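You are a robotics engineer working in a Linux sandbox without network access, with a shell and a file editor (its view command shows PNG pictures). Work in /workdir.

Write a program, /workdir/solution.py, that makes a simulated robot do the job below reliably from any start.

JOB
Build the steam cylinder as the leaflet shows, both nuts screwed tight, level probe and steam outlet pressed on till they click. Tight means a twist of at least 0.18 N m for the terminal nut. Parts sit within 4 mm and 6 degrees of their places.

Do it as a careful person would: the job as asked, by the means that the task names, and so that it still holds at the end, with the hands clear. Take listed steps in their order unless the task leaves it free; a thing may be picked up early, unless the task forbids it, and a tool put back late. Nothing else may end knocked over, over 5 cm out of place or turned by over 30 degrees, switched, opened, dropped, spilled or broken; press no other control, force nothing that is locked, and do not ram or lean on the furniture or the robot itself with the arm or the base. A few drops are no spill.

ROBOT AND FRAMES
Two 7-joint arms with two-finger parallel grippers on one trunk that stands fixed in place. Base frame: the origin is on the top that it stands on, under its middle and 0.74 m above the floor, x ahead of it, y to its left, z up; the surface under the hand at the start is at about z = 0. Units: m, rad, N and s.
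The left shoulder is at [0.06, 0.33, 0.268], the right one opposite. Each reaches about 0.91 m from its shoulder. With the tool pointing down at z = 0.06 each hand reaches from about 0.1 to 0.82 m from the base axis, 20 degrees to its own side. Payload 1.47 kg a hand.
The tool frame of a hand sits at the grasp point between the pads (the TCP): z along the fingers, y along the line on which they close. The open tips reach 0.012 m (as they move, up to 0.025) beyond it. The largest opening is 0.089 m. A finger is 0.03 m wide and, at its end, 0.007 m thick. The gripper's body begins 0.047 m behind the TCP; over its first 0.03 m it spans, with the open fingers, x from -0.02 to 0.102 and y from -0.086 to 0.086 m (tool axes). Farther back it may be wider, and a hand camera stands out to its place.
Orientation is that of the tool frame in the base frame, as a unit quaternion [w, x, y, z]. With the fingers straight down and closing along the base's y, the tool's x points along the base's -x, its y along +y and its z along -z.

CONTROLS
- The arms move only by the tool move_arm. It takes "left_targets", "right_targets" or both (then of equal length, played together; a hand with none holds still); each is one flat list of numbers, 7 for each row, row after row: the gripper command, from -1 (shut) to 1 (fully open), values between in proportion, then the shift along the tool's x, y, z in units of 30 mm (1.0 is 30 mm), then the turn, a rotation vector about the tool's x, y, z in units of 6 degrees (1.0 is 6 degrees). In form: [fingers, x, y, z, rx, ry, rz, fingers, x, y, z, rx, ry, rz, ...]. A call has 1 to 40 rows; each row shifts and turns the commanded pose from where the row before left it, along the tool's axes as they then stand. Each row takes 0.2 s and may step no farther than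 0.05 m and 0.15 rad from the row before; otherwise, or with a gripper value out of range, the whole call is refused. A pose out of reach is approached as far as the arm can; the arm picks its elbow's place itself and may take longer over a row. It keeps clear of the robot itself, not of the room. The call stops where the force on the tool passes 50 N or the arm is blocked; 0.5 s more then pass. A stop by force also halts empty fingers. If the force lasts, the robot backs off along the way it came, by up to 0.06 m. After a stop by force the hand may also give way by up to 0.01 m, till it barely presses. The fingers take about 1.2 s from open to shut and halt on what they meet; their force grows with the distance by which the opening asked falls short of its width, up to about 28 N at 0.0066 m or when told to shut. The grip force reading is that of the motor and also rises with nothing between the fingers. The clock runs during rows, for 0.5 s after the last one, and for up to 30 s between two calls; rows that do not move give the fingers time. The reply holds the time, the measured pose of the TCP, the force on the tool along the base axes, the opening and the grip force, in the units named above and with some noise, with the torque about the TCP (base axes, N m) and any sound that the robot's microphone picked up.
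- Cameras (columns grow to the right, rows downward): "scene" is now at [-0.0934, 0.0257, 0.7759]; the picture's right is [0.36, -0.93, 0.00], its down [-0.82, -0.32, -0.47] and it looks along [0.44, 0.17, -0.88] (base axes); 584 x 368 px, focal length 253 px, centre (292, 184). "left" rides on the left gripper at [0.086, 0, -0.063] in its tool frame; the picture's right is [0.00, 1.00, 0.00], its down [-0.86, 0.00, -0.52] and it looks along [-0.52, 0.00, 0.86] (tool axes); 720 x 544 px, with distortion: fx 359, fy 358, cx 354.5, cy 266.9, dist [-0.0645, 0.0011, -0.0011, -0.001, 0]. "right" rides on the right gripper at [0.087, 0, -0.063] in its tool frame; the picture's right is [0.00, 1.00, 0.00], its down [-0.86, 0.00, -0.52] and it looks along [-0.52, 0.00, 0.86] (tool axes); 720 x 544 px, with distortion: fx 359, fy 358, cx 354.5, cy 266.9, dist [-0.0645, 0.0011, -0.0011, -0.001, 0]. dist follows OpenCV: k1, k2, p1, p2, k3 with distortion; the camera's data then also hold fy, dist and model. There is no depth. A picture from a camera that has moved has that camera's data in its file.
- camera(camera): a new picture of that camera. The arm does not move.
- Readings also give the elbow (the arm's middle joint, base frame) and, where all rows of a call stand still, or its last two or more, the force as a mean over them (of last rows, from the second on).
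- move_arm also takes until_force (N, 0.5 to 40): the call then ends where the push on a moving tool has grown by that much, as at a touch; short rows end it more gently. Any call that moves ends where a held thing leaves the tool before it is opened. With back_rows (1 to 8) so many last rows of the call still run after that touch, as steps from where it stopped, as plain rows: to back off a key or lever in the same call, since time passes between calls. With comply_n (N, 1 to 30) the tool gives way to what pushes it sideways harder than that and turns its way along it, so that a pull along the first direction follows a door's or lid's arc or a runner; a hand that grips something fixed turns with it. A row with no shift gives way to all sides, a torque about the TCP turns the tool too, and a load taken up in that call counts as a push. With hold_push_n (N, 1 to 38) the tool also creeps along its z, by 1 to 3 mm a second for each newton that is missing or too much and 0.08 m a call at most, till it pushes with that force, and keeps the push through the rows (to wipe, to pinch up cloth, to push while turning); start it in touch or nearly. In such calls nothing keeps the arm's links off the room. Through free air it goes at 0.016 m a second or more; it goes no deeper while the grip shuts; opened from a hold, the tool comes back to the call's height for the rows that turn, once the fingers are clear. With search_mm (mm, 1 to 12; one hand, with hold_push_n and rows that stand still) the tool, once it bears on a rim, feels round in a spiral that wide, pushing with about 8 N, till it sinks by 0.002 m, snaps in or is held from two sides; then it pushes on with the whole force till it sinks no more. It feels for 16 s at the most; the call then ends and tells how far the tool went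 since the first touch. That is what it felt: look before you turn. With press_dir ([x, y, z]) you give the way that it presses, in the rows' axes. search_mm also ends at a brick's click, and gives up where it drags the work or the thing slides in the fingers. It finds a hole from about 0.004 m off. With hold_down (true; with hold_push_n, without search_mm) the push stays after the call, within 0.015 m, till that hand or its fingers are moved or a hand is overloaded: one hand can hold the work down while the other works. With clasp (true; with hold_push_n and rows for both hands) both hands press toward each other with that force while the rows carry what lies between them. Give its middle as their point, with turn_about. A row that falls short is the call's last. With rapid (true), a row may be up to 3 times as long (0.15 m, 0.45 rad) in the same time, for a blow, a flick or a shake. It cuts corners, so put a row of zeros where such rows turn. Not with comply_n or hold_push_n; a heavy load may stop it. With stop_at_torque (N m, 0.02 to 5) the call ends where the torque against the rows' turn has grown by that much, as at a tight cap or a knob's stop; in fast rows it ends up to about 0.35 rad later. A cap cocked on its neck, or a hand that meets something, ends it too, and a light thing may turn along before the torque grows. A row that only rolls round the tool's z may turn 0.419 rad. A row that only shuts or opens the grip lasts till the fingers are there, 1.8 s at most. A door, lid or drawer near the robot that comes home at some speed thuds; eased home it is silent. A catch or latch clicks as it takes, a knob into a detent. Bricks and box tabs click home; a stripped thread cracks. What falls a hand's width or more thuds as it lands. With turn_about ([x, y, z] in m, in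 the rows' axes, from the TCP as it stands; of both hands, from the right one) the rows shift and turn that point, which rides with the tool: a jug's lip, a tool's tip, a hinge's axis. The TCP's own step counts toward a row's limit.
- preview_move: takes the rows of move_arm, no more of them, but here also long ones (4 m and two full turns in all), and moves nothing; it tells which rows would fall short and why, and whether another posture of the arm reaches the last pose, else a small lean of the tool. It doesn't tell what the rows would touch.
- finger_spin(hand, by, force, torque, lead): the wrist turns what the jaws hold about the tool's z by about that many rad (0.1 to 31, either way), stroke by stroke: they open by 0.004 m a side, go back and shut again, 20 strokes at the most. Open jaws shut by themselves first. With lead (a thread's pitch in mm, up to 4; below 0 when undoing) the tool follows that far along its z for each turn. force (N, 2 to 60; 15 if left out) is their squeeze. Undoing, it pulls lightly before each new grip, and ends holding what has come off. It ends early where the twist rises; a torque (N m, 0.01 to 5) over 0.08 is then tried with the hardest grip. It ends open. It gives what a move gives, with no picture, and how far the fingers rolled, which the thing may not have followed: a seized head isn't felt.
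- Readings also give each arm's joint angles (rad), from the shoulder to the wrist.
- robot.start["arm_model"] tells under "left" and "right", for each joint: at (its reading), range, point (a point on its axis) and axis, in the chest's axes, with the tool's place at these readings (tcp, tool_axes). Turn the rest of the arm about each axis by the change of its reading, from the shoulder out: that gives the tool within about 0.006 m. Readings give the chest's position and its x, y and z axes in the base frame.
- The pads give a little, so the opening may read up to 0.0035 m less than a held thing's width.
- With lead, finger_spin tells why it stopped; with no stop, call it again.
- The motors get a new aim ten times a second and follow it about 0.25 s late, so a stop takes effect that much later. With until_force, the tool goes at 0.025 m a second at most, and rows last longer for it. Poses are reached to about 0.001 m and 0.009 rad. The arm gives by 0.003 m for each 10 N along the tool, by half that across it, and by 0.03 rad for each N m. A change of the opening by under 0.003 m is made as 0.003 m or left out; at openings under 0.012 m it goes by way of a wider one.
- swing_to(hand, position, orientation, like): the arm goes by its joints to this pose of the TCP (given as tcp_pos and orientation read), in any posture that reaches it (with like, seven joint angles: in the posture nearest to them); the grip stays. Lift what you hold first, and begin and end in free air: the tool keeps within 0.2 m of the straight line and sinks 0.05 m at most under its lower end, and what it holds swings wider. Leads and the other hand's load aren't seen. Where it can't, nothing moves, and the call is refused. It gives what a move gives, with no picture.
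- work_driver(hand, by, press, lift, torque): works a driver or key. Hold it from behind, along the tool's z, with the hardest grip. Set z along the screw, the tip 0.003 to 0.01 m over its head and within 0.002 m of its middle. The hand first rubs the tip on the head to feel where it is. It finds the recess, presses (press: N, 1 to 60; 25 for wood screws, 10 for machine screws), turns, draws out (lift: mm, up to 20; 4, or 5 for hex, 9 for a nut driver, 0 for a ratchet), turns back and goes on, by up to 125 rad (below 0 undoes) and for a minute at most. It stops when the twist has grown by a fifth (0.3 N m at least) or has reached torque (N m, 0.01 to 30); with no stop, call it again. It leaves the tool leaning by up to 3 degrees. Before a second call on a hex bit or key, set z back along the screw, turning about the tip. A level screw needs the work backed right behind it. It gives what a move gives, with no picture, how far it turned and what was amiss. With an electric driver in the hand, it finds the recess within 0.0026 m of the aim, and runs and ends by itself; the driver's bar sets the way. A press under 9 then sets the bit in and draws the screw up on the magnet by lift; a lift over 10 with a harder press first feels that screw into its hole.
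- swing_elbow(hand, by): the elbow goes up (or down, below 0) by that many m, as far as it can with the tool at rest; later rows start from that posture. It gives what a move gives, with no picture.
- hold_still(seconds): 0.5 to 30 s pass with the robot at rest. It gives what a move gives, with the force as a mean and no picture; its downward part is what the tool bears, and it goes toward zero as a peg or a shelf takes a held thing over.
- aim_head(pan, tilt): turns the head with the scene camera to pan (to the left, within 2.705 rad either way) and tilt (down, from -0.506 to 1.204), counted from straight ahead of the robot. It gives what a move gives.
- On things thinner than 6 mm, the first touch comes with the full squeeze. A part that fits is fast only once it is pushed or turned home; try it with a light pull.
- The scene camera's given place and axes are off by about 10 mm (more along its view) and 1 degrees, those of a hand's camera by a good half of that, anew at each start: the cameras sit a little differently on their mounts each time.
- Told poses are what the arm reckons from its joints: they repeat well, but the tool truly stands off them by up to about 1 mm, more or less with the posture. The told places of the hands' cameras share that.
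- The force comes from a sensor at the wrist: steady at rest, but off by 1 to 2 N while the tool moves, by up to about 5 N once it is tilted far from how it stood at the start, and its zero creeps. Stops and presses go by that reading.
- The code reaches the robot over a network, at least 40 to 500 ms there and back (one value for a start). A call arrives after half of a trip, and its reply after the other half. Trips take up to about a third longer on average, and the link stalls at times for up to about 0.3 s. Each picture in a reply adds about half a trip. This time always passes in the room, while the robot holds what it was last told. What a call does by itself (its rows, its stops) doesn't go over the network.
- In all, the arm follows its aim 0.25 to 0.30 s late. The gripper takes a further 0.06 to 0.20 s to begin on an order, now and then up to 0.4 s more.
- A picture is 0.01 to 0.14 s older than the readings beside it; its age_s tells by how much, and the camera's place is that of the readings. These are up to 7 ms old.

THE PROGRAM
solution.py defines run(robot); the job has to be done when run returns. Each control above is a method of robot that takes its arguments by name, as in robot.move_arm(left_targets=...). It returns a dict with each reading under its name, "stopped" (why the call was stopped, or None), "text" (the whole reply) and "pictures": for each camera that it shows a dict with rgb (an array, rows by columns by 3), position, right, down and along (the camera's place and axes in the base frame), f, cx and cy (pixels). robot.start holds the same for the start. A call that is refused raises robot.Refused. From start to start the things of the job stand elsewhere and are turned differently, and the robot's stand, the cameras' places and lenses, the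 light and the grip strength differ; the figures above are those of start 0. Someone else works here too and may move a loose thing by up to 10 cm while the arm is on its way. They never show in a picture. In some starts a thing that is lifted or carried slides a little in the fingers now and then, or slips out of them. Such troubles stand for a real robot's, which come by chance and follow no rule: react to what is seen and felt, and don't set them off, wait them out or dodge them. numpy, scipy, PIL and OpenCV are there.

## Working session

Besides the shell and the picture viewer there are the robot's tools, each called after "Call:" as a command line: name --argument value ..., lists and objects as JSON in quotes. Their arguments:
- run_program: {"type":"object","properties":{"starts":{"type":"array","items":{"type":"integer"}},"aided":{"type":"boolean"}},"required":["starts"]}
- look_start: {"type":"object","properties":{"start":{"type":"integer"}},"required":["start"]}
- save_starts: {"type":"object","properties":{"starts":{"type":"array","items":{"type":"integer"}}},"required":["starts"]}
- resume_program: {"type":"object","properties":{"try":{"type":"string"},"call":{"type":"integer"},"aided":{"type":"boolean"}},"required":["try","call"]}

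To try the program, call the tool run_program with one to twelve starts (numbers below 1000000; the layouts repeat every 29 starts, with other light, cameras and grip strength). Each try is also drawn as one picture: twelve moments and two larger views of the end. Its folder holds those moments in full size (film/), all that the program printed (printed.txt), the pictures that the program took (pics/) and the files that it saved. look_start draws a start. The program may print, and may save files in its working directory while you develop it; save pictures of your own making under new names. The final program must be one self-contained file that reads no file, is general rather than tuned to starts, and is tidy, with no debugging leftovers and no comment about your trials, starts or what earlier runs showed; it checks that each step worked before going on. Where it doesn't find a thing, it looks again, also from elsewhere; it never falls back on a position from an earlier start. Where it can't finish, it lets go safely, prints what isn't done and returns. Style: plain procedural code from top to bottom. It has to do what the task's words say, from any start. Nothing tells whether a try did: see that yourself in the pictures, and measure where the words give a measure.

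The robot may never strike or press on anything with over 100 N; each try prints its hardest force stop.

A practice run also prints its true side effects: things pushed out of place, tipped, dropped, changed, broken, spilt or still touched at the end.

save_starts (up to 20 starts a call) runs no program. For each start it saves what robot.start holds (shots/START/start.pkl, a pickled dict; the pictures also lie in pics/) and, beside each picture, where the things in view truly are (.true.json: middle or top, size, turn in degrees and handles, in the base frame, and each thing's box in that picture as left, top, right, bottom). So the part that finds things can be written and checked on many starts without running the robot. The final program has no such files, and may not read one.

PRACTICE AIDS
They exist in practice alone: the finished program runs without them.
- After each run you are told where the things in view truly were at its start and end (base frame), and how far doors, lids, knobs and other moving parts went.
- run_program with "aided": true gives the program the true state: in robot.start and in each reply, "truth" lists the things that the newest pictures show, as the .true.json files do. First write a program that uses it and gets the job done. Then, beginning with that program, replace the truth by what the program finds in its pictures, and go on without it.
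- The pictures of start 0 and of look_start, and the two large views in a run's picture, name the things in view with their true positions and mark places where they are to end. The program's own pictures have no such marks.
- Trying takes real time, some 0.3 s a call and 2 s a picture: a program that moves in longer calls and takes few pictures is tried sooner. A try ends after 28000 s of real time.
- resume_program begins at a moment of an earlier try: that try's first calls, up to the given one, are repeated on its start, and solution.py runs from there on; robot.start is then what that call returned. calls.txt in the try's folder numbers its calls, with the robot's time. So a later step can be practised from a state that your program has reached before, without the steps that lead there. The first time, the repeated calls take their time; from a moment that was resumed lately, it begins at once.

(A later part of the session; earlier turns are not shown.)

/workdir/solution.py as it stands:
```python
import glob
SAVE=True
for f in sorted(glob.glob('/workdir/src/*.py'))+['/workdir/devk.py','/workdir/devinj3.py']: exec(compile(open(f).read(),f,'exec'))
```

Call:
run_program --starts '[1088,1089,1090,1091,1092,1093,1094,1095]' --aided true

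```text
start 1088: the program ran to its end; ended at 2346 s after 1238 calls; force stops 0; side effects: none; picture: runs/053_start1088/film.png
truly, at the start (base frame, m): tall strainer middle [0.347, -0.231, 0.066], turned 146.0 degrees; electrode middle [0.43, -0.032, 0.092], turned -90.0 degrees; electrode middle [0.43, -0.097, 0.092], turned -90.0 degrees; spacer bar middle [0.225, 0.13, 0.027], turned -90.0 degrees; rim gasket middle [0.27, 0.32, 0.025], turned -90.0 degrees; cylinder lid middle [0.44, 0.32, 0.024], turned -90.0 degrees; sealing washer middle [0.32, -0.03, 0.024], turned -90.0 degrees; sealing washer middle [0.32, -0.09, 0.024], turned -90.0 degrees; terminal nut middle [0.277, -0.068, 0.019], turned -54.0 degrees; terminal nut middle [0.208, 0.038, 0.019], turned -113.0 degrees; level probe middle [0.22, -0.067, 0.02], turned 47.0 degrees; steam outlet middle [0.179, -0.157, 0.022], turned -105.0 degrees; cylinder shell middle [0.355, 0.13, 0.081], turned -90.0 degrees; cylinder kit board middle [0.355, 0.13, 0.024], turned -90.0 degrees; cylinder leaflet middle [0.639, 0.275, 0.133], turned -90.0 degrees; blue work t-shirt middle [0.358, -0.408, 0.048], its own corners (two of the hem, then the upper outer ends) [[0.349, -0.315, 0.009], [0.377, -0.418, 0.006], [0.228, -0.327, 0.016], [0.417, -0.339, 0.005]], the middle of its top edge [0.326, -0.517, 0.009], 12% lying open
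truly, at the end (base frame, m): cylinder lid middle [0.354, 0.13, 0.154], turned -89.0 degrees; sealing washer middle [0.355, 0.08, 0.164], turned 118.0 degrees; terminal nut middle [0.354, 0.18, 0.174], turned -20.0 degrees; terminal nut middle [0.354, 0.08, 0.174], turned 66.0 degrees; level probe middle [0.427, -0.011, 0.02], turned 83.0 degrees; steam outlet middle [0.179, -0.157, 0.022], turned -105.0 degrees; cylinder shell middle [0.354, 0.13, 0.081], turned -90.0 degrees; cylinder kit board middle [0.355, 0.13, 0.024], turned -90.0 degrees; blue work t-shirt middle [0.358, -0.408, 0.048], its own corners (two of the hem, then the upper outer ends) [[0.349, -0.315, 0.009], [0.377, -0.418, 0.006], [0.228, -0.327, 0.016], [0.417, -0.339, 0.005]], the middle of its top edge [0.326, -0.517, 0.009], 12% lying open; white laundry tote middle [0.335, -0.416, 0.038], turned -180.0 degrees; cylinder leaflet middle [0.639, 0.275, 0.133], turned -90.0 degrees

start 1089: the program ran to its end; ended at 1362 s after 660 calls; force stops 0; side effects: none; picture: runs/053_start1089/film.png
truly, at the start (base frame, m): tall strainer middle [0.465, -0.207, 0.066], turned 148.0 degrees; electrode middle [0.43, -0.032, 0.092], turned -90.0 degrees; electrode middle [0.43, -0.097, 0.092], turned -90.0 degrees; spacer bar middle [0.225, 0.13, 0.027], turned -90.0 degrees; rim gasket middle [0.27, 0.32, 0.025], turned -90.0 degrees; cylinder lid middle [0.44, 0.32, 0.024], turned -90.0 degrees; sealing washer middle [0.32, -0.03, 0.024], turned -90.0 degrees; sealing washer middle [0.32, -0.09, 0.024], turned -90.0 degrees; terminal nut middle [0.293, 0.019, 0.019], turned -169.0 degrees; terminal nut middle [0.296, -0.222, 0.019], turned 105.0 degrees; level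 probe middle [0.181, -0.085, 0.014], turned -125.0 degrees; steam outlet middle [0.118, -0.053, 0.015], turned 81.0 degrees; cylinder shell middle [0.355, 0.13, 0.081], turned -90.0 degrees; cylinder kit board middle [0.355, 0.13, 0.024], turned -90.0 degrees; blue work t-shirt middle [0.358, -0.408, 0.048], its own corners (two of the hem, then the upper outer ends) [[0.349, -0.315, 0.009], [0.377, -0.419, 0.006], [0.228, -0.328, 0.016], [0.417, -0.339, 0.005]], the middle of its top edge [0.325, -0.517, 0.009], 12% lying open; white laundry tote middle [0.335, -0.416, 0.038], turned -180.0 degrees
truly, at the end (base frame, m): cylinder lid middle [0.356, 0.129, 0.154], turned -90.0 degrees; sealing washer middle [0.32, -0.03, 0.024], turned -90.0 degrees; sealing washer middle [0.539, 0.18, 0.003], turned 94.0 degrees; terminal nut middle [0.293, 0.019, 0.019], turned -169.0 degrees; terminal nut middle [0.296, -0.222, 0.019], turned 105.0 degrees; level probe middle [0.181, -0.085, 0.014], turned -126.0 degrees; steam outlet middle [0.118, -0.053, 0.015], turned 81.0 degrees; cylinder shell middle [0.355, 0.13, 0.081], turned -90.0 degrees; cylinder leaflet middle [0.646, 0.357, 0.133], turned -89.0 degrees; cylinder kit board middle [0.355, 0.13, 0.024], turned -90.0 degrees; blue work t-shirt middle [0.358, -0.408, 0.048], its own corners (two of the hem, then the upper outer ends) [[0.349, -0.315, 0.009], [0.377, -0.419, 0.006], [0.228, -0.328, 0.016], [0.417, -0.339, 0.005]], the middle of its top edge [0.325, -0.517, 0.009], 12% lying open; white laundry tote middle [0.335, -0.416, 0.038], turned -180.0 degrees

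start 1090: the program ran to its end; ended at 1494 s after 831 calls; force stops 0; side effects: none; picture: runs/053_start1090/film.png
truly, at the start (base frame, m): tall strainer middle [0.511, -0.081, 0.066], turned 153.0 degrees; electrode middle [0.43, -0.082, 0.092], turned -90.0 degrees; electrode middle [0.43, -0.147, 0.092], turned -90.0 degrees; spacer bar middle [0.225, 0.08, 0.027], turned -90.0 degrees; rim gasket middle [0.27, 0.27, 0.025], turned -90.0 degrees; cylinder lid middle [0.44, 0.27, 0.024], turned -90.0 degrees; sealing washer middle [0.32, -0.08, 0.024], turned -90.0 degrees; sealing washer middle [0.32, -0.14, 0.024], turned -90.0 degrees; terminal nut middle [0.296, -0.034, 0.019], turned 35.0 degrees; terminal nut middle [0.225, -0.021, 0.019], turned -122.0 degrees; level probe middle [0.17, -0.225, 0.008], turned 179.0 degrees; steam outlet middle [0.225, -0.15, 0.027], turned 117.0 degrees; cylinder shell middle [0.355, 0.08, 0.081], turned -90.0 degrees; cylinder kit board middle [0.355, 0.08, 0.024], turned -90.0 degrees; blue work t-shirt middle [0.358, -0.458, 0.048], its own corners (two of the hem, then the upper outer ends) [[0.349, -0.365, 0.009], [0.377, -0.468, 0.006], [0.228, -0.377, 0.016], [0.417, -0.389, 0.005]], the middle of its top edge [0.326, -0.567, 0.009], 12% lying open; white laundry tote middle [0.335, -0.466, 0.038], turned -180.0 degrees
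truly, at the end (base frame, m): tall strainer middle [0.355, 0.08, 0.078], turned -176.0 degrees; electrode middle [0.355, 0.03, 0.104], turned -90.0 degrees; electrode middle [0.355, 0.13, 0.104], turned -90.0 degrees; spacer bar middle [0.356, 0.08, 0.117], turned 90.0 degrees; rim gasket middle [0.355, 0.08, 0.14], turned -61.0 degrees; cylinder lid middle [0.356, 0.08, 0.154], turned -89.0 degrees; sealing washer middle [0.356, 0.129, 0.165], turned 71.0 degrees; sealing washer middle [0.167, -0.371, 0.003], turned 24.0 degrees; terminal nut middle [0.296, -0.034, 0.019], turned 35.0 degrees; terminal nut middle [0.225, -0.021, 0.019], turned -122.0 degrees; level probe middle [0.17, -0.225, 0.008], turned 179.0 degrees; steam outlet middle [0.225, -0.15, 0.027], turned 117.0 degrees; blue work t-shirt middle [0.358, -0.458, 0.048], its own corners (two of the hem, then the upper outer ends) [[0.349, -0.365, 0.009], [0.377, -0.468, 0.006], [0.228, -0.377, 0.016], [0.417, -0.389, 0.005]], the middle of its top edge [0.326, -0.567, 0.009], 12% lying open; white laundry tote middle [0.335, -0.466, 0.038], turned -180.0 degrees; red plug middle [0.224, 0.562, 0.007], turned -90.0 degrees; red plug middle [0.224, 0.538, 0.007], turned -90.0 degrees

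start 1091: the program ran to its end; ended at 1660 s after 953 calls; force stops 0; side effects: none; picture: runs/053_start1091/film.png
truly, at the start (base frame, m): tall strainer middle [0.472, 0.064, 0.066], turned 62.0 degrees; electrode middle [0.43, 0.018, 0.092], turned -90.0 degrees; electrode middle [0.43, -0.047, 0.092], turned -90.0 degrees; spacer bar middle [0.225, 0.18, 0.027], turned -90.0 degrees; rim gasket middle [0.27, 0.37, 0.025], turned -90.0 degrees; cylinder lid middle [0.44, 0.37, 0.024], turned -90.0 degrees; sealing washer middle [0.32, 0.02, 0.024], turned -90.0 degrees; sealing washer middle [0.32, -0.04, 0.024], turned -90.0 degrees; terminal nut middle [0.338, 0.062, 0.019], turned 57.0 degrees; terminal nut middle [0.331, -0.213, 0.019], turned -43.0 degrees; level probe middle [0.188, -0.081, 0.02], turned 81.0 degrees; steam outlet middle [0.27, -0.072, 0.027], turned -80.0 degrees; cylinder shell middle [0.355, 0.18, 0.081], turned -90.0 degrees; cylinder kit board middle [0.355, 0.18, 0.024], turned -90.0 degrees; cylinder leaflet middle [0.637, 0.395, 0.133], turned -90.0 degrees; blue work t-shirt middle [0.358, -0.358, 0.048], its own corners (two of the hem, then the upper outer ends) [[0.349, -0.265, 0.009], [0.377, -0.368, 0.006], [0.228, -0.277, 0.016], [0.417, -0.289, 0.005]], the middle of its top edge [0.326, -0.467, 0.009], 12% lying open
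truly, at the end (base frame, m): electrode middle [0.355, 0.129, 0.104], turned -90.0 degrees; cylinder lid middle [0.355, 0.179, 0.154], turned -90.0 degrees; sealing washer middle [0.355, 0.228, 0.165], turned -164.0 degrees; sealing washer middle [0.358, 0.081, 0.015], turned -93.0 degrees; terminal nut middle [0.444, -0.178, 0.019], turned 179.0 degrees; terminal nut middle [0.331, -0.213, 0.019], turned -43.0 degrees; level probe middle [0.188, -0.081, 0.02], turned 81.0 degrees; steam outlet middle [0.27, -0.072, 0.027], turned -80.0 degrees; cylinder shell middle [0.355, 0.18, 0.081], turned -90.0 degrees; cylinder kit board middle [0.355, 0.18, 0.024], turned -90.0 degrees; blue work t-shirt middle [0.358, -0.358, 0.048], its own corners (two of the hem, then the upper outer ends) [[0.349, -0.265, 0.009], [0.377, -0.368, 0.006], [0.228, -0.277, 0.016], [0.417, -0.289, 0.005]], the middle of its top edge [0.326, -0.467, 0.009], 12% lying open; white laundry tote middle [0.335, -0.366, 0.038], turned -180.0 degrees; cylinder leaflet middle [0.637, 0.395, 0.133], turned -90.0 degrees

start 1092: the program ran to its end; ended at 2742 s after 1430 calls; force stops 0; side effects: none; picture: runs/053_start1092/film.png
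truly, at the start (base frame, m): tall strainer middle [0.443, -0.182, 0.066], turned 93.0 degrees; electrode middle [0.43, 0.018, 0.092], turned -90.0 degrees; electrode middle [0.43, -0.047, 0.092], turned -90.0 degrees; spacer bar middle [0.225, 0.18, 0.027], turned -90.0 degrees; rim gasket middle [0.27, 0.37, 0.025], turned -90.0 degrees; cylinder lid middle [0.44, 0.37, 0.024], turned -90.0 degrees; sealing washer middle [0.32, 0.02, 0.024], turned -90.0 degrees; sealing washer middle [0.32, -0.04, 0.024], turned -90.0 degrees; terminal nut middle [0.24, 0.037, 0.019], turned -47.0 degrees; terminal nut middle [0.177, 0.236, 0.012], turned -41.0 degrees; level probe middle [0.312, -0.079, 0.02], turned 58.0 degrees; steam outlet middle [0.298, -0.218, 0.027], turned -40.0 degrees; cylinder shell middle [0.355, 0.18, 0.081], turned -90.0 degrees; cylinder kit board middle [0.355, 0.18, 0.024], turned -90.0 degrees; cylinder leaflet middle [0.643, 0.434, 0.133], turned -89.0 degrees; blue work t-shirt middle [0.358, -0.358, 0.048], its own corners (two of the hem, then the upper outer ends) [[0.349, -0.265, 0.009], [0.377, -0.369, 0.006], [0.228, -0.278, 0.016], [0.417, -0.289, 0.005]], the middle of its top edge [0.325, -0.467, 0.009], 12% lying open
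truly, at the end (base frame, m): electrode middle [0.355, 0.23, 0.104], turned -91.0 degrees; electrode middle [0.355, 0.13, 0.104], turned -91.0 degrees; cylinder lid middle [0.356, 0.18, 0.154], turned -90.0 degrees; sealing washer middle [0.356, 0.23, 0.164], turned 135.0 degrees; sealing washer middle [0.356, 0.13, 0.164], turned 27.0 degrees; terminal nut middle [0.355, 0.23, 0.174], turned -4.0 degrees; terminal nut middle [0.355, 0.13, 0.174], turned -87.0 degrees; level probe middle [0.308, 0.18, 0.15], turned -102.0 degrees; steam outlet middle [0.356, 0.18, 0.173], turned -105.0 degrees; cylinder shell middle [0.355, 0.18, 0.081], turned -90.0 degrees; cylinder kit board middle [0.355, 0.18, 0.024], turned -90.0 degrees; blue work t-shirt middle [0.358, -0.358, 0.048], its own corners (two of the hem, then the upper outer ends) [[0.349, -0.265, 0.009], [0.377, -0.369, 0.006], [0.228, -0.278, 0.016], [0.417, -0.289, 0.005]], the middle of its top edge [0.325, -0.467, 0.009], 12% lying open; white laundry tote middle [0.335, -0.366, 0.038], turned -180.0 degrees; cylinder leaflet middle [0.643, 0.434, 0.133], turned -89.0 degrees

start 1093: the program ran to its end; ended at 1315 s after 689 calls; force stops 0; side effects: none; picture: runs/053_start1093/film.png
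truly, at the start (base frame, m): tall strainer middle [0.511, -0.108, 0.066], turned -161.0 degrees; electrode middle [0.43, 0.068, 0.092], turned -90.0 degrees; electrode middle [0.43, 0.003, 0.092], turned -90.0 degrees; spacer bar middle [0.225, 0.23, 0.027], turned -90.0 degrees; rim gasket middle [0.27, 0.42, 0.025], turned -90.0 degrees; cylinder lid middle [0.44, 0.42, 0.024], turned -90.0 degrees; sealing washer middle [0.32, 0.07, 0.024], turned -90.0 degrees; sealing washer middle [0.32, 0.01, 0.024], turned -90.0 degrees; terminal nut middle [0.325, 0.117, 0.019], turned 176.0 degrees; terminal nut middle [0.202, 0.047, 0.019], turned -13.0 degrees; level probe middle [0.305, -0.159, 0.02], turned -166.0 degrees; steam outlet middle [0.214, -0.032, 0.027], turned 95.0 degrees; cylinder shell middle [0.355, 0.23, 0.081], turned -90.0 degrees; cylinder kit board middle [0.355, 0.23, 0.024], turned -90.0 degrees; blue work t-shirt middle [0.358, -0.308, 0.048], its own corners (two of the hem, then the upper outer ends) [[0.349, -0.215, 0.009], [0.377, -0.319, 0.006], [0.228, -0.228, 0.016], [0.417, -0.239, 0.005]], the middle of its top edge [0.325, -0.417, 0.009], 12% lying open; cylinder leaflet middle [0.637, 0.445, 0.133], turned -90.0 degrees
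truly, at the end (base frame, m): electrode middle [0.356, 0.18, 0.104], turned -90.0 degrees; cylinder lid middle [0.356, 0.229, 0.154], turned -90.0 degrees; sealing washer middle [0.346, 0.147, 0.015], turned -114.0 degrees; sealing washer middle [0.356, 0.279, 0.165], turned -47.0 degrees; terminal nut middle [0.325, 0.117, 0.019], turned 176.0 degrees; terminal nut middle [0.202, 0.047, 0.019], turned -13.0 degrees; level probe middle [0.305, -0.159, 0.02], turned -166.0 degrees; steam outlet middle [0.214, -0.032, 0.027], turned 95.0 degrees; cylinder shell middle [0.355, 0.23, 0.081], turned -90.0 degrees; cylinder kit board middle [0.355, 0.23, 0.024], turned -90.0 degrees; blue work t-shirt middle [0.358, -0.308, 0.048], its own corners (two of the hem, then the upper outer ends) [[0.349, -0.215, 0.009], [0.377, -0.319, 0.006], [0.228, -0.228, 0.016], [0.417, -0.239, 0.005]], the middle of its top edge [0.325, -0.417, 0.009], 12% lying open; white laundry tote middle [0.335, -0.316, 0.038], turned -180.0 degrees; cylinder leaflet middle [0.637, 0.445, 0.133], turned -90.0 degrees

start 1094: the program ran to its end; ended at 1308 s after 662 calls; force stops 0; side effects: steam lid is still touched; picture: runs/053_start1094/film.png
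truly, at the start (base frame, m): tall strainer middle [0.479, 0.154, 0.066], turned -97.0 degrees; electrode middle [0.43, 0.018, 0.092], turned -90.0 degrees; electrode middle [0.43, -0.047, 0.092], turned -90.0 degrees; spacer bar middle [0.225, 0.18, 0.027], turned -90.0 degrees; rim gasket middle [0.27, 0.37, 0.025], turned -90.0 degrees; cylinder lid middle [0.44, 0.37, 0.024], turned -90.0 degrees; sealing washer middle [0.32, 0.02, 0.024], turned -90.0 degrees; sealing washer middle [0.32, -0.04, 0.024], turned -90.0 degrees; terminal nut middle [0.275, -0.042, 0.019], turned -126.0 degrees; terminal nut middle [0.318, -0.163, 0.019], turned -4.0 degrees; level probe middle [0.207, -0.169, 0.02], turned -7.0 degrees; steam outlet middle [0.239, -0.124, 0.027], turned -176.0 degrees; cylinder shell middle [0.355, 0.18, 0.081], turned -90.0 degrees; cylinder kit board middle [0.355, 0.18, 0.024], turned -90.0 degrees; blue work t-shirt middle [0.358, -0.358, 0.048], its own corners (two of the hem, then the upper outer ends) [[0.349, -0.265, 0.009], [0.377, -0.369, 0.006], [0.228, -0.278, 0.016], [0.417, -0.289, 0.005]], the middle of its top edge [0.325, -0.467, 0.009], 12% lying open
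truly, at the end (base frame, m): tall strainer middle [0.356, 0.18, 0.078], turned -106.0 degrees; electrode middle [0.355, 0.132, 0.104], turned -90.0 degrees; electrode middle [0.356, 0.232, 0.104], turned -90.0 degrees; spacer bar middle [0.356, 0.181, 0.117], turned 90.0 degrees; rim gasket middle [0.339, 0.186, 0.151], turned -112.0 degrees; cylinder lid middle [0.355, 0.185, 0.217], turned -90.0 degrees; sealing washer middle [0.32, 0.02, 0.024], turned -90.0 degrees; sealing washer middle [0.32, -0.04, 0.024], turned -90.0 degrees; terminal nut middle [0.275, -0.042, 0.019], turned -126.0 degrees; terminal nut middle [0.318, -0.163, 0.019], turned -4.0 degrees; level probe middle [0.207, -0.169, 0.02], turned -7.0 degrees; steam outlet middle [0.239, -0.124, 0.027], turned -176.0 degrees; cylinder shell middle [0.356, 0.18, 0.081], turned -90.0 degrees; cylinder kit board middle [0.355, 0.18, 0.024], turned -90.0 degrees; blue work t-shirt middle [0.358, -0.358, 0.048], its own corners (two of the hem, then the upper outer ends) [[0.349, -0.265, 0.009], [0.377, -0.369, 0.006], [0.228, -0.278, 0.016], [0.417, -0.289, 0.005]], the middle of its top edge [0.325, -0.467, 0.009], 12% lying open; white laundry tote middle [0.335, -0.366, 0.038], turned -180.0 degrees

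start 1095: the program ran to its end; ended at 2698 s after 1385 calls; force stops 0; side effects: none; picture: runs/053_start1095/film.png
truly, at the start (base frame, m): tall strainer middle [0.467, -0.099, 0.066], turned -52.0 degrees; electrode middle [0.43, 0.018, 0.092], turned -90.0 degrees; electrode middle [0.43, -0.047, 0.092], turned -90.0 degrees; spacer bar middle [0.225, 0.18, 0.027], turned -90.0 degrees; rim gasket middle [0.27, 0.37, 0.025], turned -90.0 degrees; cylinder lid middle [0.44, 0.37, 0.024], turned -90.0 degrees; sealing washer middle [0.32, 0.02, 0.024], turned -90.0 degrees; sealing washer middle [0.32, -0.04, 0.024], turned -90.0 degrees; terminal nut middle [0.223, -0.005, 0.019], turned -161.0 degrees; terminal nut middle [0.294, -0.187, 0.019], turned -113.0 degrees; level probe middle [0.186, 0.138, 0.02], turned 39.0 degrees; steam outlet middle [0.198, -0.072, 0.027], turned 116.0 degrees; cylinder shell middle [0.355, 0.18, 0.081], turned -90.0 degrees; cylinder kit board middle [0.355, 0.18, 0.024], turned -90.0 degrees; cylinder leaflet middle [0.637, 0.395, 0.133], turned -90.0 degrees; blue work t-shirt middle [0.358, -0.358, 0.048], its own corners (two of the hem, then the upper outer ends) [[0.349, -0.265, 0.009], [0.377, -0.369, 0.006], [0.228, -0.278, 0.016], [0.417, -0.289, 0.005]], the middle of its top edge [0.325, -0.467, 0.009], 12% lying open
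truly, at the end (base frame, m): electrode middle [0.355, 0.13, 0.104], turned -91.0 degrees; electrode middle [0.355, 0.23, 0.104], turned -91.0 degrees; cylinder lid middle [0.356, 0.18, 0.154], turned -90.0 degrees; sealing washer middle [0.355, 0.23, 0.164], turned -70.0 degrees; sealing washer middle [0.355, 0.13, 0.164], turned 16.0 degrees; terminal nut middle [0.355, 0.23, 0.174], turned -116.0 degrees; terminal nut middle [0.355, 0.13, 0.174], turned -57.0 degrees; level probe middle [0.308, 0.179, 0.15], turned 139.0 degrees; steam outlet middle [0.356, 0.18, 0.173], turned 37.0 degrees; cylinder shell middle [0.355, 0.18, 0.081], turned -90.0 degrees; cylinder kit board middle [0.355, 0.18, 0.024], turned -90.0 degrees; blue work t-shirt middle [0.358, -0.358, 0.048], its own corners (two of the hem, then the upper outer ends) [[0.349, -0.265, 0.009], [0.377, -0.369, 0.006], [0.228, -0.278, 0.016], [0.417, -0.289, 0.005]], the middle of its top edge [0.325, -0.467, 0.009], 12% lying open; white laundry tote middle [0.335, -0.366, 0.038], turned -180.0 degrees; cylinder leaflet middle [0.637, 0.395, 0.133], turned -90.0 degrees
```

```bash
cd /workdir; cp final_052.py solution.py; for f in runs/053*/log.txt; do echo "== $f"; grep -E "INJECT|DROP|RESULT (washer|nut|probe|outlet)|FAILED|PRINT|Traceback|stock" $f | grep -v injected | cut -c1-190; done
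```

```text
== runs/053_start1088/log.txt
  68.8   24 #38 stock 12 of 12 e[432, -32] t1 e[432, -97] t1 s[349, -230] t0 l[441, 321] t0 g[270, 321] t0 b[226, 131] t0 o[185, -158] t128 p[209, -55] t90 w[322, -89] t0 w[322, -29] t0 n[27
 530.2   46 #252   INJECT washer [38.4, 26.8, 265.5]
 597.9   62 #284 stock 6 of 6 o[185, -158] t128 p[209, -56] t90 w[322, -29] t0 w[392, 158] t0 n[279, -68] t0 n[209, 38] t0
 620.0   63 #293   INJECT washer [32.9, 36.2, 262.2]
 681.5   77 #324 stock 6 of 6 o[185, -158] t127 p[208, -55] t90 w[322, -29] t0 w[387, 169] t0 n[279, -67] t0 n[209, 39] t0
 705.8   78 #334   INJECT washer [-26.9, 34.9, 243.3]
 769.5   92 #366 stock 6 of 6 o[185, -158] t128 p[209, -55] t90 w[322, -29] t0 w[329, 167] t0 n[279, -68] t0 n[209, 39] t0
 813.0   95 #388 RESULT washer ok 3
 849.5   97 #406   INJECT washer [-13.8, -58.7, 264.5]
 903.5  111 #431 stock 5 of 5 o[185, -158] t128 p[209, -55] t90 w[337, 68] t0 n[279, -68] t0 n[209, 39] t0
 926.2  112 #440   INJECT washer [4.9, -36.3, 262.0]
 976.5  129 #464 stock 5 of 5 o[185, -158] t127 p[209, -55] t90 w[364, 98] t41 n[279, -68] t0 n[209, 39] t0
 999.6  130 #471   INJECT washer [9.4, -32.7, 247.1]
1053.0  146 #496 stock 5 of 5 o[185, -158] t128 p[208, -55] t90 w[362, 98] t44 n[279, -68] t0 n[209, 39] t0
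1159.6  157 #542 RESULT washer ok 3
1194.2  159 #560   DROP nut 4.2 s after pick at [209.4, 38.4, 40.8] now [209.0, 39.1, 289.5] move_arm True
1194.2  159 #560 PRINT the right hand was stopped: stopped in row 8 (right hand): the held thing left the tool; the commanded pose is now the measured one
1259.4  169 #591 stock 4 of 4 o[185, -158] t127 p[209, -56] t90 n[279, -67] t0 n[246, 32] t180
1480.8  173 #638 RESULT nut ok 1
1680.3  193 #726   INJECT nut [-12.6, -79.1, 268.7]
1740.0  215 #750 stock 3 of 3 o[185, -158] t127 p[208, -55] t90 n[343, 53] t0
1958.9  217 #790 RESULT nut ok 1
2039.7  224 #826   INJECT probe [-3.3, -73.1, 304.6]
2104.5  238 #855 stock 2 of 2 o[185, -158] t127 p[410, -8] t87
2125.1  270 #865 PRINT no way was found to grip the probe
2214.5  284 #889 stock 2 of 2 o[185, -158] t128 p[410, -8] t87
2235.1  322 #899 PRINT no way was found to grip the probe
2325.3  336 #923 stock 2 of 2 o[185, -158] t127 p[410, -8] t87
2346.1  375 #933 PRINT no way was found to grip the probe
2346.1  375 #933 RESULT probe FAILED [([0.427, -0.011, 0.02], 90, 83.0)]
== runs/053_start1089/log.txt
  89.5   24 #36 stock 12 of 12 e[431, -32] t2 e[432, -97] t1 s[466, -207] t0 l[440, 321] t0 g[270, 321] t0 b[226, 130] t0 o[115, -50] t101 p[169, -77] t103 w[322, -30] t0 w[322, -90] t0 n[29
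 660.1   46 #258   INJECT washer [-11.7, -35.2, 264.0]
 742.0   61 #290 stock 6 of 6 o[115, -50] t101 p[169, -77] t103 w[321, -30] t0 w[335, 113] t0 n[298, -222] t0 n[295, 19] t0
 837.8   76 #320   INJECT washer [35.2, -47.5, 262.1]
 920.4   90 #353 stock 6 of 6 o[115, -50] t101 p[170, -77] t105 w[321, -30] t0 w[391, 83] t0 n[298, -222] t0 n[294, 19] t0
 950.6   92 #363   INJECT washer [11.4, 10.1, 236.0]
1075.5  109 #412 stock 6 of 6 o[114, -49] t101 p[169, -77] t104 w[321, -30] t0 w[540, 180] t0 n[298, -222] t0 n[295, 19] t0
1092.8  207 #418 PRINT no way was found to grip the washer
1195.3  220 #445 stock 6 of 6 o[115, -50] t101 p[169, -77] t104 w[321, -30] t0 w[540, 180] t0 n[298, -222] t0 n[295, 19] t0
1212.6  317 #451 PRINT no way was found to grip the washer
1344.0  330 #489 stock 6 of 6 o[114, -49] t101 p[170, -77] t105 w[321, -30] t0 w[540, 180] t0 n[298, -222] t0 n[295, 19] t0
1361.1  434 #495 PRINT no way was found to grip the washer
1361.1  434 #495 RESULT washer FAILED [([0.32, -0.03, 0.024], 0, -90.0), ([0.539, 0.18, 0.003], 180, 94.0)]
== runs/053_start1090/log.txt
 124.7   31 #56 stock 12 of 12 e[430, -81] t2 e[431, -146] t1 s[512, -80] t0 l[438, 271] t0 g[268, 271] t0 b[224, 80] t0 o[219, -152] t101 p[170, -239] t96 w[320, -139] t0 w[320, -79] t0 n[2
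 589.2   54 #269   INJECT washer [-33.4, -160.2, 98.0]
 687.5   71 #312 stock 6 of 6 o[219, -152] t101 p[170, -240] t84 w[320, -139] t0 w[284, -56] t0 n[296, -33] t0 n[225, -20] t0
 740.1   72 #333   INJECT washer [202.5, -86.5, 262.4]
 841.5   91 #373 stock 6 of 6 o[220, -152] t101 p[170, -240] t92 w[320, -139] t0 w[565, 8] t0 n[225, -20] t0 n[296, -33] t0
 881.1   93 #390   INJECT washer [190.4, -69.2, 262.2]
 977.1  109 #430 stock 6 of 6 o[219, -152] t101 p[170, -241] t91 w[320, -139] t0 w[548, 25] t0 n[296, -33] t0 n[225, -20] t0
1042.7  112 #463 RESULT washer ok 3
1073.0  113 #477   INJECT washer [-30.1, -39.7, 265.0]
1155.7  139 #510 stock 5 of 5 o[219, -152] t101 p[170, -241] t90 w[323, 39] t0 n[296, -33] t0 n[224, -20] t0
1181.3  141 #519   INJECT washer [-42.3, -80.8, 262.4]
1251.6  161 #549 stock 5 of 5 o[219, -152] t101 p[170, -240] t90 w[168, -370] t0 n[296, -33] t0 n[225, -20] t0
1259.3  832 #553 PRINT no way was found to grip the washer
1358.8  853 #581 stock 5 of 5 o[220, -152] t101 p[170, -239] t90 w[168, -370] t4 n[296, -33] t0 n[225, -20] t0
1377.6 1460 #589 PRINT no way was found to grip the washer
1484.6 1481 #617 stock 5 of 5 o[219, -152] t101 p[170, -240] t90 w[168, -370] t0 n[296, -33] t0 n[225, -20] t0
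1493.2 1517 #621 PRINT no way was found to grip the washer
1493.2 1517 #621 RESULT washer FAILED [([0.356, 0.129, 0.165], 180, 71.0), ([0.167, -0.371, 0.003], 0, 24.0)]
== runs/053_start1091/log.txt
 105.9   28 #47 stock 12 of 12 e[429, -46] t1 e[429, 19] t2 s[472, 64] t0 l[440, 370] t0 g[270, 371] t0 b[224, 180] t0 o[275, -71] t101 p[204, -84] t90 w[319, -39] t0 w[319, 20] t0 n[331, -2
 579.6   50 #262   INJECT washer [26.2, -103.5, 264.1]
 654.8   64 #297 stock 6 of 6 o[275, -70] t101 p[204, -83] t90 w[319, -39] t0 w[369, 59] t0 n[331, -212] t0 n[337, 62] t0
 838.9   83 #378   INJECT washer [-2.5, 70.9, 249.3]
 903.8   96 #410 stock 6 of 6 o[275, -70] t101 p[203, -83] t90 w[319, -39] t0 w[352, 253] t0 n[331, -212] t0 n[444, -177] t0
 926.6   96 #419   INJECT washer [-17.9, 86.6, 261.7]
 996.0  108 #452 stock 6 of 6 o[275, -70] t101 p[204, -83] t90 w[319, -39] t0 w[271, 303] t0 n[330, -212] t0 n[443, -177] t0
1086.5  111 #491 RESULT washer ok 3
1116.0  113 #504   INJECT washer [-36.3, -218.8, 51.8]
1170.2  121 #530 stock 5 of 5 o[275, -70] t101 p[203, -83] t90 w[320, -40] t0 n[331, -212] t0 n[444, -177] t0
1205.0  122 #544   INJECT washer [34.2, -30.6, 235.5]
1276.3  137 #576 stock 5 of 5 o[275, -70] t101 p[204, -84] t84 w[395, 122] t0 n[330, -212] t0 n[443, -177] t0
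1300.0  137 #585   INJECT washer [3.9, -97.0, 262.1]
1375.5  152 #618 stock 5 of 5 o[275, -70] t101 p[204, -84] t84 w[358, 81] t0 n[331, -212] t0 n[443, -177] t0
1404.3  213 #628 PRINT no way was found to grip the washer
1507.2  227 #658 stock 5 of 5 o[275, -70] t101 p[204, -84] t84 w[358, 81] t0 n[330, -212] t0 n[443, -177] t0
1535.2  288 #668 PRINT no way was found to grip the washer
1637.8  301 #698 stock 5 of 5 o[275, -70] t101 p[204, -84] t84 w[358, 81] t0 n[330, -212] t0 n[443, -177] t0
1660.0  328 #706 PRINT no way was found to grip the washer
1660.0  328 #706 RESULT washer FAILED [([0.355, 0.228, 0.165], 0, -164.0), ([0.358, 0.081, 0.015], 180, -93.0)]
== runs/053_start1092/log.txt
 112.3   28 #45 stock 12 of 12 e[431, -49] t1 e[431, 17] t1 s[444, -183] t0 l[440, 370] t0 g[270, 370] t0 b[225, 180] t0 o[303, -215] t101 p[298, -70] t82 w[321, -41] t0 w[321, 19] t0 n[240,
 586.3   53 #261   INJECT washer [-35.9, -159.3, 52.5]
 653.1   65 #292 stock 6 of 6 o[303, -215] t101 p[299, -71] t90 w[321, -41] t0 w[321, 19] t0 n[241, 36] t0 n[177, 235] t69
 688.4   66 #305   INJECT washer [-24.4, -49.1, 264.6]
 751.4   81 #334 stock 6 of 6 o[302, -215] t101 p[297, -70] t79 w[321, -41] t0 w[322, 131] t0 n[240, 36] t0 n[178, 235] t69
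 777.4   83 #343   INJECT washer [-29.8, -1.3, 262.2]
 857.5   99 #380 stock 6 of 6 o[303, -215] t101 p[298, -70] t82 w[321, -41] t0 w[356, 154] t0 n[240, 36] t0 n[176, 236] t61
 912.9  102 #406 RESULT washer ok 3
 941.0  104 #418   INJECT washer [-35.8, -221.8, 51.9]
1021.7  115 #453 stock 5 of 5 o[303, -215] t101 p[298, -71] t90 w[321, -41] t0 n[241, 36] t0 n[176, 236] t61
1053.8  117 #466   INJECT washer [-35.9, -222.2, 52.0]
1132.5  129 #501 stock 5 of 5 o[303, -215] t101 p[299, -71] t93 w[320, -40] t0 n[241, 36] t0 n[176, 236] t61
1162.8  130 #514   INJECT washer [-36.1, -220.8, 52.2]
1217.3  142 #538 stock 5 of 5 o[303, -215] t101 p[298, -71] t90 w[313, -37] t46 n[241, 36] t0 n[177, 235] t70
1249.0  146 #548 PRINT the fingers missed the washer
1326.7  162 #578 stock 5 of 5 o[303, -215] t101 p[299, -71] t90 w[311, -52] t28 n[241, 36] t0 n[176, 236] t61
1396.1  167 #608 RESULT washer ok 4
1432.1  169 #623   INJECT nut [-47.2, -24.2, 268.7]
1510.3  188 #656 stock 4 of 4 o[303, -215] t101 p[298, -71] t90 n[308, 158] t0 n[176, 236] t61
1735.8  191 #698 RESULT nut ok 1
1893.8  217 #757   INJECT nut [26.9, -60.1, 268.9]
1960.8  236 #783 stock 3 of 3 o[303, -215] t101 p[298, -70] t82 n[384, 118] t0
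2181.2  239 #823 RESULT nut ok 1
2278.7  244 #863   INJECT probe [-10.6, -210.7, 304.7]
2338.2  258 #888 stock 2 of 2 o[303, -215] t101 p[274, 12] t90
2502.2  267 #969 RESULT probe ok 1
2591.9  273 #1007   INJECT outlet [90.4, -360.5, 58.0]
2646.6  276 #1033 stock 1 of 1 o[455, -172] t101
2741.8  279 #1082 RESULT outlet ok 1
== runs/053_start1093/log.txt
  84.9   26 #39 stock 12 of 12 e[429, 66] t1 e[429, 2] t1 s[510, -109] t0 l[439, 419] t0 g[269, 420] t0 b[224, 229] t0 o[207, -34] t101 p[308, -176] t90 w[319, 69] t0 w[319, 9] t0 n[201, 46]
 604.4   49 #253   INJECT washer [182.5, -216.7, 264.0]
 675.7   61 #285 stock 6 of 6 o[207, -34] t101 p[307, -176] t90 w[319, 9] t0 w[554, -21] t0 n[201, 46] t0 n[324, 116] t0
 719.8   63 #301   INJECT washer [211.3, -63.8, 263.6]
 789.3   75 #332 stock 6 of 6 o[207, -34] t101 p[308, -176] t90 w[581, 111] t0 w[554, -21] t0 n[201, 45] t0 n[324, 115] t0
 830.7   77 #348   INJECT washer [20.2, 15.5, 222.5]
 897.6   90 #380 stock 6 of 6 o[207, -34] t101 p[308, -176] t90 w[554, -21] t0 w[376, 243] t0 n[324, 116] t0 n[201, 46] t0
 956.1   98 #400 RESULT washer ok 3
 990.7  100 #415   INJECT washer [-11.2, -80.0, 225.5]
1060.5  112 #445 stock 5 of 5 o[207, -34] t101 p[308, -176] t90 w[345, 146] t0 n[201, 45] t0 n[324, 116] t0
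1084.0  141 #453 PRINT no way was found to grip the washer
1176.5  153 #477 stock 5 of 5 o[207, -34] t101 p[308, -176] t90 w[345, 146] t0 n[200, 45] t0 n[324, 116] t0
1201.2  180 #485 PRINT no way was found to grip the washer
1289.1  192 #509 stock 5 of 5 o[207, -34] t101 p[308, -176] t90 w[345, 146] t0 n[201, 45] t0 n[324, 115] t0
1314.7  220 #517 PRINT no way was found to grip the washer
1314.7  220 #517 RESULT washer FAILED [([0.346, 0.147, 0.015], 0, -114.0), ([0.356, 0.279, 0.165], 180, -47.0)]
== runs/053_start1094/log.txt
  95.6   24 #44 stock 12 of 12 e[431, 17] t2 e[431, -49] t1 s[480, 153] t0 l[441, 370] t0 g[270, 370] t0 b[225, 179] t0 o[240, -131] t101 p[209, -154] t90 w[321, -41] t0 w[321, 19] t0 n[276,
 511.3   41 #216   DROP gasket 11.4 s after pick at [317.2, 422.7, 48.3] now [425.5, 194.2, 197.5] move_arm False
 511.3   41 #216 PRINT the gasket has slipped
 583.9   53 #247 stock 7 of 7 l[441, 369] t0 o[240, -131] t101 p[209, -154] t90 w[321, -41] t0 w[321, 19] t0 n[276, -43] t0 n[319, -164] t0
 656.5   55 #273 PRINT the gasket does not sit in its place
 703.6   68 #292 stock 7 of 7 l[441, 369] t0 o[240, -131] t101 p[209, -154] t90 w[321, -41] t0 w[321, 19] t0 n[276, -43] t0 n[319, -164] t0
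 862.0   72 #346 PRINT the lid does not go into its place
 930.8   85 #375 stock 7 of 7 l[440, 369] t0 o[240, -131] t101 p[209, -154] t90 w[321, -41] t0 w[321, 19] t0 n[276, -43] t0 n[319, -164] t0
1082.4   88 #425 PRINT the lid does not go into its place
1150.2  100 #454 stock 7 of 7 l[440, 369] t0 o[240, -131] t101 p[209, -154] t90 w[321, -41] t0 w[321, 19] t0 n[276, -43] t0 n[319, -164] t0
1308.2  103 #506 PRINT the lid does not go into its place
1308.2  103 #506 RESULT lid FAILED [([0.357, 0.181, 0.218], 1, -91.0)]
== runs/053_start1095/log.txt
  83.3   26 #40 stock 12 of 12 e[430, -49] t0 e[430, 17] t1 s[466, -99] t0 l[440, 369] t0 g[270, 370] t0 b[225, 179] t0 o[192, -76] t101 p[195, 124] t90 w[320, 19] t0 w[320, -41] t0 n[294, -
 576.1   54 #258   INJECT washer [-36.3, -158.5, 52.5]
 645.4   66 #291 stock 6 of 6 o[192, -76] t101 p[195, 124] t94 w[320, 19] t0 w[319, -41] t0 n[293, -188] t0 n[222, -6] t0
 678.1   68 #304   INJECT washer [13.0, 52.9, 252.4]
 744.2   84 #336 stock 6 of 6 o[192, -76] t101 p[196, 124] t90 w[320, 20] t0 w[388, 248] t0 n[293, -188] t0 n[222, -6] t0
 770.8   85 #345   INJECT washer [-6.2, 65.8, 262.1]
 833.9  101 #375 stock 6 of 6 o[192, -76] t101 p[196, 124] t90 w[320, 20] t0 w[354, 256] t90 n[294, -188] t0 n[222, -6] t0
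 917.5  104 #407 RESULT washer ok 3
 917.5  124 #407 PRINT no way was found to grip the washer
 985.8  141 #426 stock 5 of 5 o[192, -76] t101 p[196, 124] t90 w[343, 250] t0 n[293, -188] t0 n[222, -6] t0
1012.6  143 #435   INJECT washer [206.3, -98.5, 261.9]
1067.5  156 #459 stock 5 of 5 o[192, -76] t101 p[195, 124] t90 w[571, 14] t0 n[293, -188] t0 n[222, -6] t0
1098.0  157 #471   INJECT washer [-207.0, -222.2, 261.8]
1153.4  170 #495 stock 5 of 5 o[192, -76] t101 p[196, 124] t90 w[171, -24] t0 n[293, -188] t0 n[222, -6] t0
1179.9  172 #506   INJECT washer [-183.1, -204.7, 46.5]
1240.1  185 #532 stock 5 of 5 o[192, -76] t101 p[195, 124] t90 w[171, -20] t0 n[293, -188] t0 n[223, -6] t0
1297.0  188 #560 RESULT washer ok 4
1328.5  190 #574   INJECT nut [-52.8, -164.4, 268.7]
1400.0  204 #606 stock 4 of 4 o[192, -76] t101 p[196, 124] t90 n[223, -6] t0 n[277, 9] t180
1635.3  208 #654 RESULT nut ok 1
1830.8  232 #735   INJECT nut [-32.7, -53.3, 268.7]
1888.6  249 #759 stock 3 of 3 o[192, -76] t101 p[195, 124] t90 n[332, 136] t0
2109.8  252 #799 RESULT nut ok 1
2155.2  254 #816   INJECT probe [-159.5, -54.6, 51.8]
2226.5  272 #842 stock 2 of 2 o[192, -76] t101 p[190, 112] t90
2391.3  282 #918 RESULT probe ok 1
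2486.7  289 #958   INJECT outlet [16.9, 10.0, 276.3]
2544.9  304 #983 stock 1 of 1 o[397, 193] t101
2697.8  314 #1051 RESULT outlet ok 1
```

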